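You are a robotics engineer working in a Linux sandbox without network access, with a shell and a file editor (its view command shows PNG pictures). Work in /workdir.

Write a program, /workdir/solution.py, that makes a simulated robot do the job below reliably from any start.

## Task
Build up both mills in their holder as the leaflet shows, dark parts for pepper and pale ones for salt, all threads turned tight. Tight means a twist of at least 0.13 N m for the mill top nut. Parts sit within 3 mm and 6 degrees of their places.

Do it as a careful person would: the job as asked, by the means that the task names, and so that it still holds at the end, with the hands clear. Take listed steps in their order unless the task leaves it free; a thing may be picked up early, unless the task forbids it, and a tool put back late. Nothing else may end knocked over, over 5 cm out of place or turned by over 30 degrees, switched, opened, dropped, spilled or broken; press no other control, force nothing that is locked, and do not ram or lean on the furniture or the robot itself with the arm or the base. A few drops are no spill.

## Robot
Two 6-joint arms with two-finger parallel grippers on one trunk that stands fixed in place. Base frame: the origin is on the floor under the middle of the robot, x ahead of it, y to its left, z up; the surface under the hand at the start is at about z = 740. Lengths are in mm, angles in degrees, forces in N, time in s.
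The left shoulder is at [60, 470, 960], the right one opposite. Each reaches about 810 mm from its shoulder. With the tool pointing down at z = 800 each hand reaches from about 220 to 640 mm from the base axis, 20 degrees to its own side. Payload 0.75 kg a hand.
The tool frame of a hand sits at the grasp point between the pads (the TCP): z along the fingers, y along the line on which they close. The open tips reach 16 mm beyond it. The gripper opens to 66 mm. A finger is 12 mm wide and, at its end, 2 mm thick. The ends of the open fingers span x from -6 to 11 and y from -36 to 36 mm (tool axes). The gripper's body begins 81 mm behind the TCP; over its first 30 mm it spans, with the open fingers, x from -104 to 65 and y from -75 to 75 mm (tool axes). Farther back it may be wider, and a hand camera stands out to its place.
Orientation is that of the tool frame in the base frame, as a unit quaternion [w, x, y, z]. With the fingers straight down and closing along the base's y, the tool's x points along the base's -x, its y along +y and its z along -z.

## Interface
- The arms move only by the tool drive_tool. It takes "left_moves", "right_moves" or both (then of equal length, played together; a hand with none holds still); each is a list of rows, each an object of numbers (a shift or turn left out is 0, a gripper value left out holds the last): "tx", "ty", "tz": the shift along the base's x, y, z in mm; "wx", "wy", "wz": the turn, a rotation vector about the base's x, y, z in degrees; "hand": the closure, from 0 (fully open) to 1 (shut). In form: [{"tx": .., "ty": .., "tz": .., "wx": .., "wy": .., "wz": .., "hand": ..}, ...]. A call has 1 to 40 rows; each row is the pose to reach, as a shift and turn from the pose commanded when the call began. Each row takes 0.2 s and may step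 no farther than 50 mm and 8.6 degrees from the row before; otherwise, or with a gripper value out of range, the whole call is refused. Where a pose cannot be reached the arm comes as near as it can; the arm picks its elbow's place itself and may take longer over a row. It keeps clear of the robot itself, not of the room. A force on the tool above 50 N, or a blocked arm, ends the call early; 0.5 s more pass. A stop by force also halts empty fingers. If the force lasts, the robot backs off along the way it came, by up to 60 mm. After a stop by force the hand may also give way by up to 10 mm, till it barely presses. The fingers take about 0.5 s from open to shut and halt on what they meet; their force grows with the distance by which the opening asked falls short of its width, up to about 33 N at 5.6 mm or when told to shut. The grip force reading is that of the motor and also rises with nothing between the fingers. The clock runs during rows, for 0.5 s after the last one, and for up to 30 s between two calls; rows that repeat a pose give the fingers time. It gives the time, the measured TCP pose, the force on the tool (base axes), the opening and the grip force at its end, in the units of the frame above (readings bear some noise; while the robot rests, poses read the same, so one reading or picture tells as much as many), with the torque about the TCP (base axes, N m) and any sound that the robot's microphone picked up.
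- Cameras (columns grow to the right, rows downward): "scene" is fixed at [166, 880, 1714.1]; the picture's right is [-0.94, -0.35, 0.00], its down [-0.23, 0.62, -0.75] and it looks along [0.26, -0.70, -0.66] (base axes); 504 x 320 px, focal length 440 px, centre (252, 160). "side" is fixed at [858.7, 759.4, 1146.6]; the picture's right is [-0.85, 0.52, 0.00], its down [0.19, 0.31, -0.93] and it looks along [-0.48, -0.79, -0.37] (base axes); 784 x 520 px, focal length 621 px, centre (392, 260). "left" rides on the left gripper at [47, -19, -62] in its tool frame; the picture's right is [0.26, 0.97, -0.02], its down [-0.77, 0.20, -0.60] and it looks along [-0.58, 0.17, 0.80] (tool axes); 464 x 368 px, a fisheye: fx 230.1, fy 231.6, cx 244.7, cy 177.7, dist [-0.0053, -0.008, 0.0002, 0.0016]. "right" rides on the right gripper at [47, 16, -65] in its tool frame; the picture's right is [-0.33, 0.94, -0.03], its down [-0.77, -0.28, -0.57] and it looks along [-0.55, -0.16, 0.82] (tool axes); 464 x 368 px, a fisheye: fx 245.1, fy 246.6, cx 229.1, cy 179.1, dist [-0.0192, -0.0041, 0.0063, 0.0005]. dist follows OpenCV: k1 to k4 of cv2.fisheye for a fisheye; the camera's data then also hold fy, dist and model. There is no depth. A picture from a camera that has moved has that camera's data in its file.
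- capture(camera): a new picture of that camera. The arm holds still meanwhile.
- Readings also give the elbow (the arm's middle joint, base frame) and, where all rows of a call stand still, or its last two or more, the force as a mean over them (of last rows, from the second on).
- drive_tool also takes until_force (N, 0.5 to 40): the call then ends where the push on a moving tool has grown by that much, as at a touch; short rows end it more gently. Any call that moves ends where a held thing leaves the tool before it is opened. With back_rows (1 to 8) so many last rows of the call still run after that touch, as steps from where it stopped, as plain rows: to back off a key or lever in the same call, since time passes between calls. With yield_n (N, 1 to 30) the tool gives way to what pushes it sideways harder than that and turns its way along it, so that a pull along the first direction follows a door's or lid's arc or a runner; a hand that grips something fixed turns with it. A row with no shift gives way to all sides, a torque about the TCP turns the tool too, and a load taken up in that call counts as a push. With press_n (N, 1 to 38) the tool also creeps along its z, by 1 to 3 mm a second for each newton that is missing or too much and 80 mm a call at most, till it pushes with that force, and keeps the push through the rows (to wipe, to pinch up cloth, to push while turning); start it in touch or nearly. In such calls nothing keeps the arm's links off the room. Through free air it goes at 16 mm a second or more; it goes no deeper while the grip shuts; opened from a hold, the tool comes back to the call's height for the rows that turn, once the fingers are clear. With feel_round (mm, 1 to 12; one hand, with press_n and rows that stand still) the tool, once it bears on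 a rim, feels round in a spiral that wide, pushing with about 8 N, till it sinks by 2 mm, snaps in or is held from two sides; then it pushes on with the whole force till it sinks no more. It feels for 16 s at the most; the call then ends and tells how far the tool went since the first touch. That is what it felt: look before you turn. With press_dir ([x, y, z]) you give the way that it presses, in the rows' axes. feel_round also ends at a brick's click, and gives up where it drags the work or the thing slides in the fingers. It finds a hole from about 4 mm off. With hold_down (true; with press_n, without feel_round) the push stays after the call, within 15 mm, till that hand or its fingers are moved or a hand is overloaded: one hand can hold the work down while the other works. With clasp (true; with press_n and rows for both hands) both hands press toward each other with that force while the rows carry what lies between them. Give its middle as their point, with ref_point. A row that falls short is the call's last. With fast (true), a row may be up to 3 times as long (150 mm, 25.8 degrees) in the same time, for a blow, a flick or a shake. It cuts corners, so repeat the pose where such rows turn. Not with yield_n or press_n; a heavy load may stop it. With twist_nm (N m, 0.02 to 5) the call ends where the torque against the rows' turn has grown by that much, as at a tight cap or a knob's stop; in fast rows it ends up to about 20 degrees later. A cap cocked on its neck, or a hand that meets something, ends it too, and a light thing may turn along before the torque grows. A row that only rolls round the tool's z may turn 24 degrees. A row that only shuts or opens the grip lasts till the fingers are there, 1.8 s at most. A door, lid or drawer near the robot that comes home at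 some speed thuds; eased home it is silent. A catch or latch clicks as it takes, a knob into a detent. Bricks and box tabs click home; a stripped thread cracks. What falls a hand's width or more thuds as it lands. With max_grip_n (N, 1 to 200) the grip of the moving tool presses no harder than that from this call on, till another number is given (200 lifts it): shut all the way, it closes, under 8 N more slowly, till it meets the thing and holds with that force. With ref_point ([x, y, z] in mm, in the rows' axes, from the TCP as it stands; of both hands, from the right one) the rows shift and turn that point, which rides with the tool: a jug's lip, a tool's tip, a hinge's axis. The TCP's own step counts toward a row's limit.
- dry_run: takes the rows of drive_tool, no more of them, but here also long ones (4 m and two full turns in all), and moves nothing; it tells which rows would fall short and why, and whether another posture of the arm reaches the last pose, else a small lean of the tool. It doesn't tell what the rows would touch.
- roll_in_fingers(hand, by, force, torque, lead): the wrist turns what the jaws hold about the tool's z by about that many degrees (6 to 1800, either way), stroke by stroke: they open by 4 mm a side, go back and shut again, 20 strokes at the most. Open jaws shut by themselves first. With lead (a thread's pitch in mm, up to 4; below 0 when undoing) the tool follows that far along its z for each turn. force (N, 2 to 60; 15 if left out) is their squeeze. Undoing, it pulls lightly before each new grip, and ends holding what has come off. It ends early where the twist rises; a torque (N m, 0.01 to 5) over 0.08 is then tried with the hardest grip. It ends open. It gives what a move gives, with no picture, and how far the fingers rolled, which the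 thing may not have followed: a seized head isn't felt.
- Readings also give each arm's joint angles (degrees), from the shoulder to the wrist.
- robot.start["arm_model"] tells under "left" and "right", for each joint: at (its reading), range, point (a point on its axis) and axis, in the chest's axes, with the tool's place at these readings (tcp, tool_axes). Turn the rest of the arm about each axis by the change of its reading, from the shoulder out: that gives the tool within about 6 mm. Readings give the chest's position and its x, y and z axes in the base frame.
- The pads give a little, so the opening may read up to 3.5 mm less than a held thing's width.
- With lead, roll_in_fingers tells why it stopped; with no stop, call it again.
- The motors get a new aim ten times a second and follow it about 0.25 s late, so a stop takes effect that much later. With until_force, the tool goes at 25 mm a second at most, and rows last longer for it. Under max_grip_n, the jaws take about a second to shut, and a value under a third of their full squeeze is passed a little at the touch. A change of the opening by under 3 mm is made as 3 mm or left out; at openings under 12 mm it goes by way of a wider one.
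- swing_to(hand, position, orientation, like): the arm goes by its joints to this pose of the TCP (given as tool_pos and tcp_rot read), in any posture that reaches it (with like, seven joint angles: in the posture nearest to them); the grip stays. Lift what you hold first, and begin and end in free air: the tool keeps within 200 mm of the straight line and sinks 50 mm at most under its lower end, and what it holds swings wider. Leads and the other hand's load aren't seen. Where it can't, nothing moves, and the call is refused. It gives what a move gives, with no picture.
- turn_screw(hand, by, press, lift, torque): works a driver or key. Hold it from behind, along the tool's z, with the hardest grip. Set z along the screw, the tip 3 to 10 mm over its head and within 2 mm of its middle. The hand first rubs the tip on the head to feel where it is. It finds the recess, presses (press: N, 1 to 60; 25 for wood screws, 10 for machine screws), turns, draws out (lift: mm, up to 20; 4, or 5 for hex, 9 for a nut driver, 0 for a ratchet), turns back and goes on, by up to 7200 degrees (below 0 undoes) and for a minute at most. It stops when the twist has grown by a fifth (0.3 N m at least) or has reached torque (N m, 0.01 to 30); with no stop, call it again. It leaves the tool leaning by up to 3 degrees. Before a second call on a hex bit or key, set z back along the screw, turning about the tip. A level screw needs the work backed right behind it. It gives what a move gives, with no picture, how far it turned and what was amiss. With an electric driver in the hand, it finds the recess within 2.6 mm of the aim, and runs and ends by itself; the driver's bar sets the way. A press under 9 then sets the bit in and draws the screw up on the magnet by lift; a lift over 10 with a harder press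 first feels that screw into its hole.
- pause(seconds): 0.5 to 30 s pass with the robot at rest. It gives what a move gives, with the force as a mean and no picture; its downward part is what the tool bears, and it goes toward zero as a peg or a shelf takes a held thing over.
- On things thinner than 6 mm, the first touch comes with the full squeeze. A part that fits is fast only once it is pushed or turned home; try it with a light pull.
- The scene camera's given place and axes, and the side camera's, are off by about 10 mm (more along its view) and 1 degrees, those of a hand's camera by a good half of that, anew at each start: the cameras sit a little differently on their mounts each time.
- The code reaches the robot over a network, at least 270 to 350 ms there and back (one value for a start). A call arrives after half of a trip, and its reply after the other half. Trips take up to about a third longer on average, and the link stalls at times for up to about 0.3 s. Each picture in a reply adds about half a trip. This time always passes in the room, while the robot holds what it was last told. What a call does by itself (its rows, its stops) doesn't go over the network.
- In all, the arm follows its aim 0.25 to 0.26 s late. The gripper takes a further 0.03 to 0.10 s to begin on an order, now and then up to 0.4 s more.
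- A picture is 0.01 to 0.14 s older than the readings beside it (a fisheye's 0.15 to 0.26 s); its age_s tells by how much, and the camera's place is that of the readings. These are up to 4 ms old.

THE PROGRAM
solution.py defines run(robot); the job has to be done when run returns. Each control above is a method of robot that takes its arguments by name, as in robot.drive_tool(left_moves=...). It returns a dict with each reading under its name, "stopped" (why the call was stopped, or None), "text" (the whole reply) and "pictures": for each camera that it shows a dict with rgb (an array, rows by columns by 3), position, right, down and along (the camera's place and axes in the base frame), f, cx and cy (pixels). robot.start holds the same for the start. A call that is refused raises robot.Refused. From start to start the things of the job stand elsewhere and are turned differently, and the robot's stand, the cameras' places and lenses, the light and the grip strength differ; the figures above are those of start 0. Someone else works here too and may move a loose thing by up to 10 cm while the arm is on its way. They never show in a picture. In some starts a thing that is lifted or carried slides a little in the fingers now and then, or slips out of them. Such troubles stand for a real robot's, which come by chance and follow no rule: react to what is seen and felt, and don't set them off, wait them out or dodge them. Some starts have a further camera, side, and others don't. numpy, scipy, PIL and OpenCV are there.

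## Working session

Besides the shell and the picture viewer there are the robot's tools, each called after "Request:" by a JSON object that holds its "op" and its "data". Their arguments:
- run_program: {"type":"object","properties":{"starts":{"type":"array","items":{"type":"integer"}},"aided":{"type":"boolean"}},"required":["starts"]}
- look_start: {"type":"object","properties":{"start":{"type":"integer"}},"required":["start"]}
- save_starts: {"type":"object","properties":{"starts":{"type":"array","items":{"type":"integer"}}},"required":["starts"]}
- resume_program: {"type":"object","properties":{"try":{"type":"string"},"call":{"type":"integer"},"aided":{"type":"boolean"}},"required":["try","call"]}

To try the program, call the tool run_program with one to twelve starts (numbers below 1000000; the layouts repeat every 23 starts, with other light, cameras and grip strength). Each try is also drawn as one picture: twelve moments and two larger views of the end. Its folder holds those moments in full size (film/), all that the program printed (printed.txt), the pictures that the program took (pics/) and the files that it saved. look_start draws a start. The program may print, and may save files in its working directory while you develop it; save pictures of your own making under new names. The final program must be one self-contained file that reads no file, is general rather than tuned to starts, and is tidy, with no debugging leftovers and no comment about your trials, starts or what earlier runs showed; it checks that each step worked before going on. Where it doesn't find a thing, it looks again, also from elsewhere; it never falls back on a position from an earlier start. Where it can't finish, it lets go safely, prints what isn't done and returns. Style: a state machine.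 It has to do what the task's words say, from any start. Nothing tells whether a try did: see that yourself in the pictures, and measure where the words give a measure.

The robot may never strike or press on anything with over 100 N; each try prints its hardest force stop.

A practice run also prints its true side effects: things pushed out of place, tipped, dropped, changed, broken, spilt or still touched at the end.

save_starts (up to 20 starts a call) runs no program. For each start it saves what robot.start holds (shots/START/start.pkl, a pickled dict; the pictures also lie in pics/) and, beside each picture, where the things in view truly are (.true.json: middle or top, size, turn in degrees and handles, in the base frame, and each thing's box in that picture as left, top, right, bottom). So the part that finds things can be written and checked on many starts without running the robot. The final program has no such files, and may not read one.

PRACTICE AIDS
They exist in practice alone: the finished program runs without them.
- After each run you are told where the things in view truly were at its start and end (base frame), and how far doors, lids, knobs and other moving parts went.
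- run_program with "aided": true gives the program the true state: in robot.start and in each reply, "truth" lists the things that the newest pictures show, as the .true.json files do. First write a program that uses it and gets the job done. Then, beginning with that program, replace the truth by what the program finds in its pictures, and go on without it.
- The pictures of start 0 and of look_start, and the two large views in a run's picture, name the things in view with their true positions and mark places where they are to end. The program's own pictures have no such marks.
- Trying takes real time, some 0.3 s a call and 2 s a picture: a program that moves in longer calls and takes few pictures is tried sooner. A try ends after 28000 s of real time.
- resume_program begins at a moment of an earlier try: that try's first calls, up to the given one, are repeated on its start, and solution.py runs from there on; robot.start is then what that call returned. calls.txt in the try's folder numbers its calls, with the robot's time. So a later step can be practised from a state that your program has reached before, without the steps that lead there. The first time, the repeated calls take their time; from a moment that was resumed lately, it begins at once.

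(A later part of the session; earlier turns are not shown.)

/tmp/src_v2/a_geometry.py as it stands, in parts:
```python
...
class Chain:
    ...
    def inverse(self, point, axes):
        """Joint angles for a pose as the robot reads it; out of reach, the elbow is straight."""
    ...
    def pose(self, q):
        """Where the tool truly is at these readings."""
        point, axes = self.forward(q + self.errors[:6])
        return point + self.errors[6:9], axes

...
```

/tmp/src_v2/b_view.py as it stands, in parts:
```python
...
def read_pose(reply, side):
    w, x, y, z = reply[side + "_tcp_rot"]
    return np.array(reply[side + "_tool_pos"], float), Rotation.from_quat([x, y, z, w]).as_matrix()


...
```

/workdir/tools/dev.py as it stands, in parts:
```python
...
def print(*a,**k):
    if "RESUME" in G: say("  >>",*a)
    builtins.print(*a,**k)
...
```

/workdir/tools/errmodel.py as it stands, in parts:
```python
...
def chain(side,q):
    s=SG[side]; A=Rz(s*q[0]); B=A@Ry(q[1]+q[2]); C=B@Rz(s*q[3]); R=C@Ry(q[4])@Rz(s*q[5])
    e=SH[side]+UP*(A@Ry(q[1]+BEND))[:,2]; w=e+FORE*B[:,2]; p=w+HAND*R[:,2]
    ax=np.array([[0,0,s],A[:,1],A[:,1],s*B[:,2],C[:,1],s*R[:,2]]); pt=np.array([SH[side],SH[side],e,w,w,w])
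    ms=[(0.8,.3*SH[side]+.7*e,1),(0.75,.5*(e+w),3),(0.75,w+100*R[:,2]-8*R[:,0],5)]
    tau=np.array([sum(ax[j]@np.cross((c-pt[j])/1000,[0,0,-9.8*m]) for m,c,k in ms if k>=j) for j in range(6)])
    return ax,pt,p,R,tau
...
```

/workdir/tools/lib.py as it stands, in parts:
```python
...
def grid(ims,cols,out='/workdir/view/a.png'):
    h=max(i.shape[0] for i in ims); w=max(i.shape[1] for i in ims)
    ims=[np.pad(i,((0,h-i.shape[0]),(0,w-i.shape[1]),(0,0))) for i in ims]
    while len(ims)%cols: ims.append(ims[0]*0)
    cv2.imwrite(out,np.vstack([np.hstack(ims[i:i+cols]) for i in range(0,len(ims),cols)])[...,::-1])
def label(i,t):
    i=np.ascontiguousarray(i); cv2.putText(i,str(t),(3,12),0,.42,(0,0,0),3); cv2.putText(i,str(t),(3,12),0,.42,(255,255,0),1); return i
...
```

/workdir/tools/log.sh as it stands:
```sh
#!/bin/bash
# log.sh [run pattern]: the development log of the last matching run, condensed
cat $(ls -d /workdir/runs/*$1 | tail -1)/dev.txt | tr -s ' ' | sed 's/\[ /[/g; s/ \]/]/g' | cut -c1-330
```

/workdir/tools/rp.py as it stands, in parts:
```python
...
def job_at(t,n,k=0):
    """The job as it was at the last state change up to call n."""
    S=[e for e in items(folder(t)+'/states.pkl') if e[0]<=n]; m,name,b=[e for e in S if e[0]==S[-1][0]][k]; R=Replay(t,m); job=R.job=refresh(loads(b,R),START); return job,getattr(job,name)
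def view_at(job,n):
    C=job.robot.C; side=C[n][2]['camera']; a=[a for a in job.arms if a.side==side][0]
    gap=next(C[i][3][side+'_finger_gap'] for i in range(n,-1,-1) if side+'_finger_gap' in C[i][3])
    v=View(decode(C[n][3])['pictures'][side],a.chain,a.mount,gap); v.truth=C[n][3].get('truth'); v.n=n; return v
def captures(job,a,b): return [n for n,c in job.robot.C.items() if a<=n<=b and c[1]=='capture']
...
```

```bash
cd /workdir/tools; ./log.sh 031_start9 | cut -c1-260 | head -120
```

```text
0 0s start 0
4 4s survey 0
66 219s choose 0
 loose bodyp(368,367):1.70 headp(467,227):1.50 ringp(478,386):1.35 bodys(556,-379):1.12 shafts(620,-228):1.11 shaftp(591,186):1.07 guide(449,311):1.05 guide(457,-219):1.02 spring(624,-299):1.02 heads(530,-295):0.91 spring(417,189):0.87 rings(667,-376):0.85 nut
66 219s tow 0
 fit 69 measure_holder holder [531.7 -13.6 750.2] moved [0.5 -0.3 1.3] tilt 0.0 m 0.42 true-fit [2.3 -4.4 13.8] tilt 0 dyaw 0
 adv 74 True (-0.7 1.2 12.2) (1.0 -0.7 9.3) (-0.6 1.3 0.9) (0.5 0.0 0.8)
 fit 83 measure_holder holder [334.8 -6.6 750.6] moved [39.1 33.8 0.4] tilt 0.0 m 0.33 true-fit [2.2 -4.4 13.4] tilt 0 dyaw -0
83 818s choose 0
83 818s pick 0 left pepper shaft pepper [590.8 185.6 831.8] pitch 42 h 42 
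 fit 88 pick shaft [590.9 187.2 832.8] moved [0.1 1.6 0.9] tilt 0.8 m 0.43 true-fit [4.1 -7.2 0.2] tilt 0 dyaw 24
 fit 88 pick shaft [590.9 187.3 836.2] moved [-0. 0.2 3.5] tilt 179.0 m 0.37 true-fit [4.1 -7.3 -3.2] tilt 0 dyaw 24
 adv 93 True (-1.7 16.4 19.1) (-2.2 9.6 11.1) (-2.5 5.2 5.2) (-0.7 1.8 2.2) (-0.5 0.9 -0.4)
94 836s lift 0
 fit 96 measure_held shaft [2.7 0. 11.8] moved [-0.6 0. 0.1] tilt 0.5 m 0.38 true-fit [3.4 -7.7 -0.5] tilt 1 dyaw 1
 fit 96 measure_held shaft [2.3 0.3 13.] moved [-0.9 0.3 1.3] tilt 0.4 m 0.40 true-fit [2.9 -6.7 0.2] tilt 1 dyaw 1
96 841s aim 0 gap 4.4
 fit 100 measure_held shaft [2.7 -0. 12.] moved [-0.6 -0. 0.3] tilt 1.2 m 0.39 true-fit [1. -6.6 -1.8] tilt 2 dyaw -1
 fit 100 measure_held shaft [2.3 0.2 13.] moved [-0.9 0.2 1.3] tilt 1.2 m 0.39 true-fit [1.3 -5.6 -1.4] tilt 2 dyaw -0
 fit 100 measure_mill cup [380.1 -33.5 771.8] moved [0.2 0. -0.2] tilt 0.0 m 0.35 
100 852s lower 0
 adv 102 True (-0.7 0.8 16.4)
 fit 103 measure_held shaft [2.6 -0. 11.6] moved [-0.6 -0. -0.1] tilt 0.4 m 0.38 true-fit [3.7 -5.3 -1.7] tilt 1 dyaw -2
 fit 103 measure_held shaft [2.1 0.2 12.7] moved [-1.1 0.2 1.] tilt 0.9 m 0.38 true-fit [2.8 -4.3 -1.2] tilt 1 dyaw -1
 fit 103 measure_mill cup [379.5 -33.6 771.7] moved [-0.6 -0.1 -0.] tilt 0.0 m 0.44 
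 adv 106 True (-0.8 1.3 13.0) (-0.5 -0.7 11.4) (-0.4 -0.6 10.1)
 feel 110 (-1.3 0.2 7.0) (-0.6 0.4 4.1) (-0.3 0.1 1.4) (0.1 -0.7 1.7)
112 873s check 0
 fit 116 measure_mill cup [379.9 -33.3 771.8] moved [0.4 0.3 0.] tilt 0.0 m 0.35 
 fit 116 check shaft [380.7 -33.4 840.] moved [0.8 -0.2 0.] tilt 0.5 m 0.41 true-fit [2.3 -4.6 -1.] tilt 0 dyaw -1
 fit 116 check shaft [380.7 -33.4 839.9] moved [0.9 -0.2 -4.] tilt 0.5 m 0.41 true-fit [2.3 -4.6 -0.9] tilt 0 dyaw -1
116 880s choose 1
116 880s pick 1 right salt shaft salt [620.4 -227.9 832.3] pitch 36 h 42 
 fit 123 pick shaft [618.9 -226.4 832.] moved [-1.5 1.4 -0.3] tilt 0.5 m 0.43 true-fit [3.1 -5.6 1.] tilt 0 dyaw -3
 fit 123 pick shaft [618.2 -227.4 832.6] moved [-0.8 -1. 0.6] tilt 178.1 m 0.35 true-fit [3.8 -4.6 0.4] tilt 0 dyaw -3
 adv 128 True (-6.5 -14.7 19.8) (-4.7 -6.6 11.6) (-1.8 -4.0 5.7) (-1.2 -0.9 2.2) (0.2 -0.7 -0.3)
129 901s lift 1
 fit 131 measure_held shaft [2.8 0.9 11.9] moved [-0.2 0.9 0.] tilt 0.4 m 0.34 true-fit [3.1 -5.1 0.3] tilt 1 dyaw 2
 fit 131 measure_held shaft [2.4 0.9 12.5] moved [-0.6 0.9 0.6] tilt 1.3 m 0.35 true-fit [2.4 -6. 0.5] tilt 1 dyaw 2
131 906s aim 1 gap 4.5
131 906s put_aside 1 gap 4.5
 fit 133 measure_held shaft [2.7 0.9 11.4] moved [-0.2 0.9 -0.5] tilt 0.2 m 0.35 true-fit [3.1 -1.9 0.9] tilt 0 dyaw -3
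 fit 133 measure_held shaft [3.3 1.8 9.7] moved [0.3 1.8 -2.1] tilt 1.6 m 0.33 true-fit [3.3 0.7 -0.] tilt 0 dyaw 0
 adv 138 False (0.4 0.8 7.0) (-1.1 -0.3 1.0) (-0.7 -0.4 0.8) (1.1 1.4 1.2)
140 924s choose 1
140 924s pick 1 right salt shaft salt [373.6 -175.9 824.8] pitch 42 h 42 
 fit 144 pick shaft [374.5 -176.8 825.4] moved [1. -0.9 0.6] tilt 0.2 m 0.33 true-fit [2.5 -1.2 -0.4] tilt 0 dyaw -3
 fit 144 pick shaft [374.5 -176.7 822.1] moved [-0. 0.1 -3.3] tilt 178.7 m 0.32 true-fit [2.5 -1.3 2.9] tilt 0 dyaw -3
 adv 149 True (9.4 -14.4 20.8) (3.7 -8.2 10.1) (1.9 -4.5 5.4) (0.3 -1.7 1.2) (0.6 0.3 -0.3)
150 937s lift 1
 fit 152 measure_held shaft [2. 1. 11.1] moved [-0.7 1. -0.5] tilt 1.3 m 0.12 true-fit [4.1 -0.7 -37.4] tilt 2 dyaw 14
 fit 152 measure_held shaft [3.5 -1.1 10.7] moved [0.8 -1.1 -0.8] tilt 7.8 m 0.07 true-fit [5.5 -1.5 -36.3] tilt 2 dyaw 18
152 940s aim 1 gap 4.6
152 940s put_aside 1 gap 4.6
 fit 154 measure_held shaft [2.6 1.1 11.6] moved [-0. 1.1 0.1] tilt 1.5 m 0.14 true-fit [3.1 -0.9 -35.4] tilt 2 dyaw -28
 fit 154 measure_held shaft [6.1 2. 12.3] moved [3.5 2. 0.8] tilt 7.1 m 0.15 true-fit [5.3 -0.4 -32.3] tilt 2 dyaw -25
 adv 158 False (3.8 1.5 6.1) (4.1 1.8 2.6) (4.3 1.5 2.5)
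160 957s choose 1
160 957s pick 1 right salt shaft salt [370.2 -175.3 826.1] pitch 42 h 42 
 fit 165 pick shaft [364.2 -173.6 825.3] moved [-6. 1.7 -0.8] tilt 1.5 m 0.28 true-fit [1.8 -4.4 -0.3] tilt 0 dyaw -22
 fit 165 pick shaft [361.2 -173.3 824.] moved [-2.9 0.3 -1.3] tilt 177.9 m 0.29 true-fit [4.8 -4.7 1.] tilt 0 dyaw -22
 adv 170 True (-14.9 1.2 20.8) (-8.6 -0.4 11.3) (-4.3 0.4 5.1) (-2.5 0.8 3.2) (-0.1 -0.0 0.1)
171 973s lift 1
 fit 173 measure_held shaft [3.1 1.1 12.1] moved [-0.3 1.1 0.1] tilt 2.7 m 0.27 true-fit [1.5 -4.5 0.2] tilt 1 dyaw 3
 fit 173 measure_held shaft [4.1 2. 11.5] moved [0.7 2. -0.6] tilt 2.8 m 0.25 true-fit [4.3 -6.4 0.3] tilt 1 dyaw 2
173 976s aim 1 gap 4.5
173 976s put_aside 1 gap 4.5
 fit 175 measure_held shaft [3. 0.9 11.9] moved [-0.3 0.9 -0.2] tilt 1.4 m 0.23 true-fit [1. -2.9 -0.] tilt 2 dyaw -2
 fit 175 measure_held shaft [4.4 1.2 10.2] moved [1. 1.2 -1.8] tilt 2.8 m 0.25 true-fit [3.9 -5.6 -0.4] tilt 2 dyaw -1
 adv 179 False (-0.9 0.2 6.3) (-0.4 0.1 2.2) (1.4 1.9 2.2)
181 990s choose 1
181 991s pick 1 right salt shaft salt [372.4 -167.4 825.8] pitch 42 h 42 
 fit 185 pick shaft [371.1 -167.6 825.1] moved [-1.3 -0.2 -0.6] tilt 1.5 m 0.29 true-fit [4.9 -4.4 -0.1] tilt 0 dyaw -2
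 fit 185 pick shaft [371.1 -167.7 824.3] moved [-0.1 -0. -0.9] tilt 179.3 m 0.30 true-fit [4.9 -4.3 0.7] tilt 0 dyaw -2
 adv 190 True (-15.7 1.6 20.3) (-10.0 -0.4 10.2) (-5.3 -0.4 5.0) (-1.6 0.5 2.7) (0.0 0.3 0.5)
191 1003s lift 1
 fit 193 measure_held shaft [3.4 1.4 12.1] moved [-0.1 1.4 0.] tilt 1.3 m 0.29 true-fit [3.8 -4.9 0.8] tilt 1 dyaw 1
 fit 193 measure_held shaft [3.6 1.5 11.2] moved [0.1 1.5 -0.9] tilt 1.5 m 0.29 true-fit [5. -5.1 0.3] tilt 1 dyaw 2
193 1006s aim 1 gap 4.5
 fit 198 measure_held shaft [3.4 1. 12.5] moved [-0.1 1. 0.4] tilt 0.9 m 0.30 true-fit [4. -1.3 1.1] tilt 0 dyaw -2
 fit 198 measure_held shaft [2.8 1.6 13.8] moved [-0.7 1.6 1.7] tilt 1.3 m 0.29 true-fit [5.8 -3.2 1.7] tilt 0 dyaw -0
 fit 198 measure_mill cup [282.9 9.5 769.7] moved [-2.1 -0.9 -2.2] tilt 0.0 m 0.45 
198 1023s lower 1
 adv 200 True (-8.2 5.4 21.8)
 fit 201 measure_held shaft [3.4 1. 12.2] moved [-0.1 1. 0.2] tilt 1.3 m 0.32 true-fit [4.7 -1. 0.1] tilt 2 dyaw -1
 fit 201 measure_held shaft [2.5 1.4 14.6] moved [-1. 1.4 2.5] tilt 3.0 m 0.30 true-fit [6.1 -4.3 1.3] tilt 2 dyaw 0
 fit 201 measure_mill cup [282.8 9.3 769.6] moved [-0.1 -0.3 -0.1] tilt 0.0 m 0.48 
 adv 204 True (-9.8 5.6 14.7) (6.5 -3.5 10.0) (14.0 -8.4 7.5)
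 feel 221 (13.9 -6.0 7.3) (11.3 -2.2 7.4) (11.3 -2.7 7.3) (9.3 -3.9 6.7) (8.5 -1.9 6.6) (0.9 -2.1 6.1) (1.5 0.9 6.0) (0.0 -1.0 5.6) (0.6 1.2 5.3) (-0.5 -0.8 4.9) (-0.5 1.0 4.7) (-2.1 -1.0 4.1) (-1.9 -0.7 4.0) (-1.3 2.5 3.5) (-2.9 -0.2 2.6) (-2.8 -0.3 2.6) (-1.
223 1084s check 1
 fit 227 measure_mill cup [295.5 2.7 769.9] moved [12.7 -6.5 0.4] tilt 0.0 m 0.28 
 fit 227 check shaft [294.7 2.5 838.1] moved [-0.8 -0.2 -0.] tilt 0.8 m 0.02 true-fit [-55.7 47.5 -69.1] tilt 103 dyaw -26
 fit 227 check shaft [295.8 -5.6 844.4] moved [0.4 -8.3 2.2] tilt 10.8 m 0.05 true-fit [-56.8 55.6 -75.4] tilt 103 dyaw -26
 >> check: the shaft isn't on its mill
227 1089s recover 1
227 1089s start 1
231 1094s survey 1
293 1195s choose 1
 loose bodyp(367,368):1.60 headp(467,227):1.47 ringp(478,386):1.33 bodys(556,-380):1.27 guide(449,311):1.16 guide(457,-219):1.06 heads(530,-296):1.04 spring(624,-300):1.01 rings(667,-376):0.95 spring(418,189):0.85 nut(412,-247):1.09 shafts(687,-67)L91:0.57 nut
293 1195s fetch 1
 >> fetch: there is no mill to slide the holder by
293 1195s recover 1
293 1195s start 1
297 1208s survey 1
359 1306s choose 1
 loose bodyp(367,368):1.58 headp(467,227):1.53 ringp(478,386):1.32 bodys(556,-380):1.18 guide(457,-219):1.10 guide(449,311):1.09 rings(667,-376):1.01 heads(530,-296):0.98 spring(624,-300):0.87 spring(418,189):0.81 nut(412,-247):1.09 shafts(687,-67)L90:0.60 nut
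359 1306s fetch 1
 >> fetch: there is no mill to slide the holder by
359 1306s recover 1
359 1306s start 1
363 1318s survey 1
425 1420s choose 1
 loose headp(467,227):1.55 bodyp(368,368):1.53 ringp(478,386):1.26 spring(624,-299):1.25 guide(457,-219):1.13 bodys(556,-380):1.11 guide(449,311):1.10 rings(667,-376):1.05 heads(530,-296):0.96 spring(417,189):0.80 shafts(388,240)L90:0.75 nut(412,-247):1.15 nut
425 1420s pick 1 left salt shaft salt [388.3 239.6 751.9] pitch 84 h 58 
 fit 430 pick shaft [385.3 238.6 755.7] moved [-3. -1. 3.8] tilt 88.6 m 0.22 true-fit [-146.3 -188.6 13.3] tilt 103 dyaw -5
 fit 430 pick shaft [385.4 238.8 755.4] moved [0.2 0.2 -0.3] tilt 90.2 m 0.30 true-fit [-146.4 -188.8 13.6] tilt 103 dyaw -5
430 1441s choose 1
430 1441s pick 1 left salt shaft salt [385.4 238.8 755.4] pitch 72 h 42 
 fit 436 pick shaft [385.6 238.8 755.4] moved [0.1 -0. 0.] tilt 89.0 m 0.20 true-fit [-146.6 -188.8 13.6] tilt 103 dyaw -4
 fit 436 pick shaft [385.5 238.2 755.2] moved [-0.1 -0.6 -0.3] tilt 91.4 m 0.25 true-fit [-146.5 -188.2 13.8] tilt 103 dyaw -3
```

View /workdir/runs/031_start9/film.png

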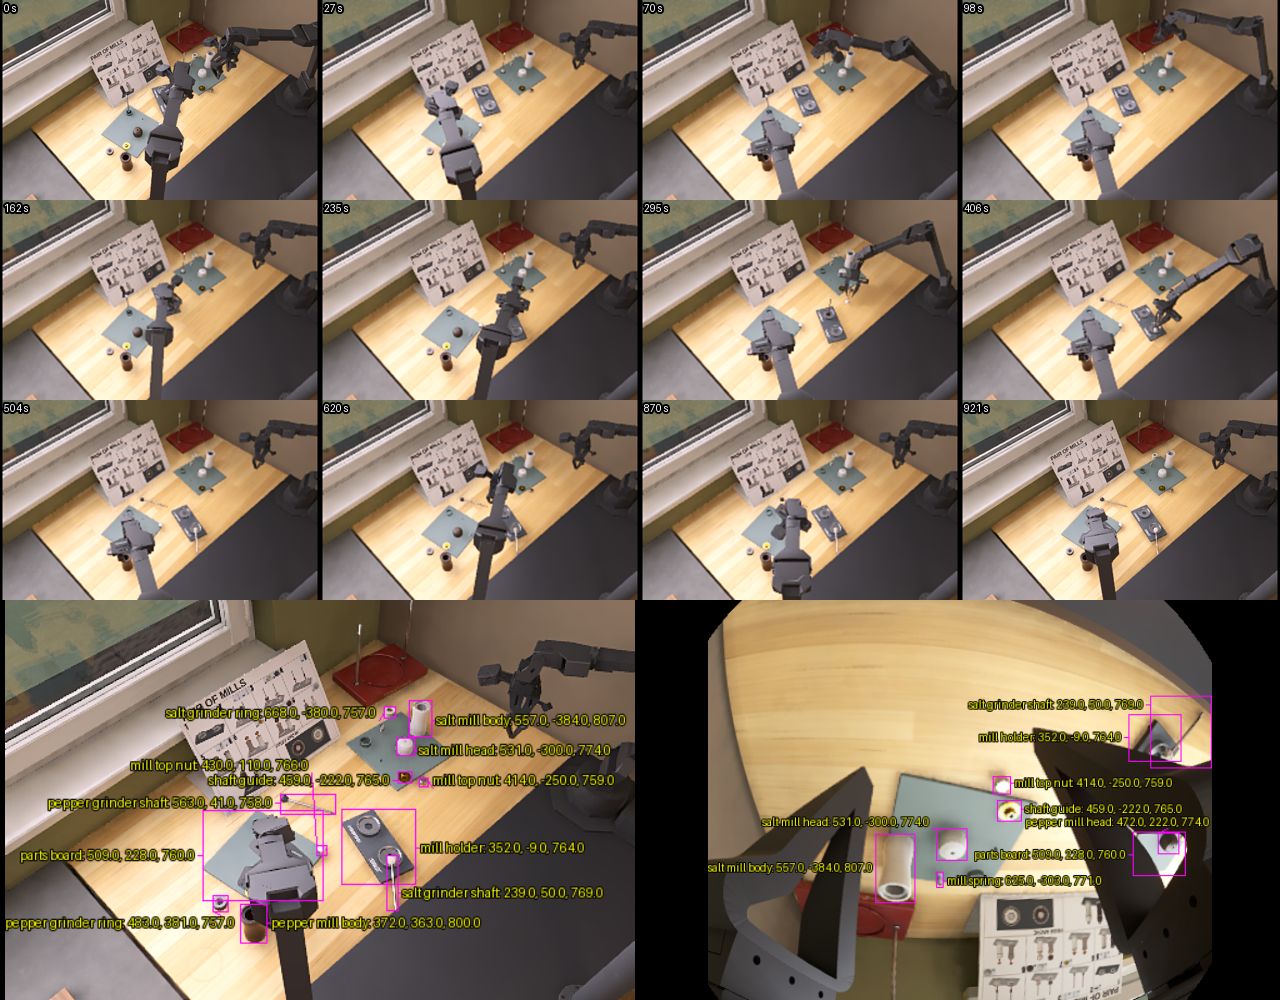

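```bash
cd /workdir/tools; dmesg 2>/dev/null | tail -3; ./log.sh 031_start9 | tail -22 | cut -c1-220; ./py <<'E'
import resource
job,st=job_at('031_start9',198); C=job.robot.C
for n in list(range(194,228)):
    c=C[n]; r=c[3]
    if c[1]=='capture':
        print(n,[(t['name'][:12],t['centre'],t.get('tilt')) for t in r['truth'] if 'grinder shaft' in t['name'] or 'holder' in t['name']])
    elif n<208: q=job.arm.chain.inverse(*read_pose(r,'right')); print(n,q,job.arm.chain.pose(q)[0],r['right_contact_force'])
print(job.grip.pitch)
grid([label(view_at(job,n).rgb,n) for n in captures(job,150,227)][-12:],4)
E
```

```text
359 1306s fetch 1
 >> fetch: there is no mill to slide the holder by
359 1306s recover 1
359 1306s start 1
363 1318s survey 1
425 1420s choose 1
 loose headp(467,227):1.55 bodyp(368,368):1.53 ringp(478,386):1.26 spring(624,-299):1.25 guide(457,-219):1.13 bodys(556,-380):1.11 guide(449,311):1.10 rings(667,-376):1.05 heads(530,-296):0.96 spring(417,189):0.80 shafts
425 1420s pick 1 left salt shaft salt [388.3 239.6 751.9] pitch 84 h 58 
 fit 430 pick shaft [385.3 238.6 755.7] moved [-3. -1. 3.8] tilt 88.6 m 0.22 true-fit [-146.3 -188.6 13.3] tilt 103 dyaw -5
 fit 430 pick shaft [385.4 238.8 755.4] moved [0.2 0.2 -0.3] tilt 90.2 m 0.30 true-fit [-146.4 -188.8 13.6] tilt 103 dyaw -5
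430 1441s choose 1
430 1441s pick 1 left salt shaft salt [385.4 238.8 755.4] pitch 72 h 42 
 fit 436 pick shaft [385.6 238.8 755.4] moved [0.1 -0. 0.] tilt 89.0 m 0.20 true-fit [-146.6 -188.8 13.6] tilt 103 dyaw -4
 fit 436 pick shaft [385.5 238.2 755.2] moved [-0.1 -0.6 -0.3] tilt 91.4 m 0.25 true-fit [-146.5 -188.2 13.8] tilt 103 dyaw -3
436 1453s choose 1
436 1454s pick 1 left salt shaft salt [385.5 238.2 755.2] pitch 84 h 58 
 fit 442 pick shaft [384.9 238.4 755.5] moved [-0.6 0.3 0.3] tilt 92.8 m 0.24 true-fit [-145.9 -188.4 13.5] tilt 103 dyaw -6
 fit 442 pick shaft [385.1 239.3 756.5] moved [0.2 0.8 1.] tilt 90.5 m 0.26 true-fit [-146.1 -189.3 12.5] tilt 103 dyaw -5
 adv 447 False (6.1 3.5 25.5) (2.4 2.7 15.0) (0.2 1.4 6.7) (0.7 1.2 6.3) (1.4 0.7 5.9)
 >> pick: the shaft isn't in the fingers
448 1477s recover 1
450 1485s start 1
194 [ 61.4   3.7 125.1 -15.8  10.5  17.2] [281.4 -89.7 915.7] [-4.3, -7.4, 1.2]
195 [ 52.2  31.9  96.   56.3  33.9 -91.7] [318.1  10.9 850.6] [1.2, 1.0, 8.5]
196 [('mill holder', [337.0, -11.0, 764.0], 0), ('pepper grind', [384.0, -36.0, 839.0], 1), ('salt grinder', [321.0, 14.0, 873.0], 1)]
197 [ 58.   27.3 106.4  63.5  27.6 -94.4] [260.2   2.  842.1] [2.7, 3.7, 1.6]
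198 [('mill holder', [337.0, -11.0, 764.0], 0), ('pepper grind', [345.0, -40.0, 831.0], 36), ('salt grinder', [263.0, 6.0, 865.0], 0)]
199 [ 56.6  28.5 104.2  62.1  26.  -92.6] [283.7   4.7 841.7] [-7.4, -8.2, 3.2]
200 [ 57.4  29.1 104.1  63.7  26.1 -95.5] [275.3   8.9 837.9] [-3.9, -0.6, 10.1]
201 [('mill holder', [337.0, -11.0, 764.0], 0), ('pepper grind', [350.0, -37.0, 835.0], 29), ('salt grinder', [278.0, 13.0, 860.0], 2)]
202 [ 57.5  30.1 104.2  65.7  26.3 -98.9] [273.1   9.  830.5] [-7.2, 0.4, 10.0]
203 [  55.2   30.7  104.2   66.5   26.9 -101.6] [289.   -0.  825.7] [-7.1, -3.1, 8.5]
204 [ 54.1  31.  104.2  66.5  26.8 -98.8] [297.9  -4.6 823.3] [-0.2, -1.9, 8.4]
205 [ 54.5  31.2 104.   66.6  26.  -97.6] [298.   -2.2 823.1] [-1.4, -4.7, 9.8]
206 [ 55.5  31.1 104.   66.5  24.6 -96.7] [294.7   1.7 823.2] [0.1, -1.9, 8.3]
207 [ 55.4  31.3 103.3  64.3  25.5 -94.7] [295.1   1.7 823.2] [7.1, 2.5, 10.5]
225 [('mill holder', [352.0, -9.0, 764.0], 0), ('pepper grind', [563.0, 41.0, 758.0], 94), ('salt grinder', [239.0, 50.0, 769.0], 103)]
227 [('mill holder', [352.0, -9.0, 764.0], 0), ('pepper grind', [563.0, 41.0, 758.0], 94), ('salt grinder', [239.0, 50.0, 769.0], 103)]
42
```

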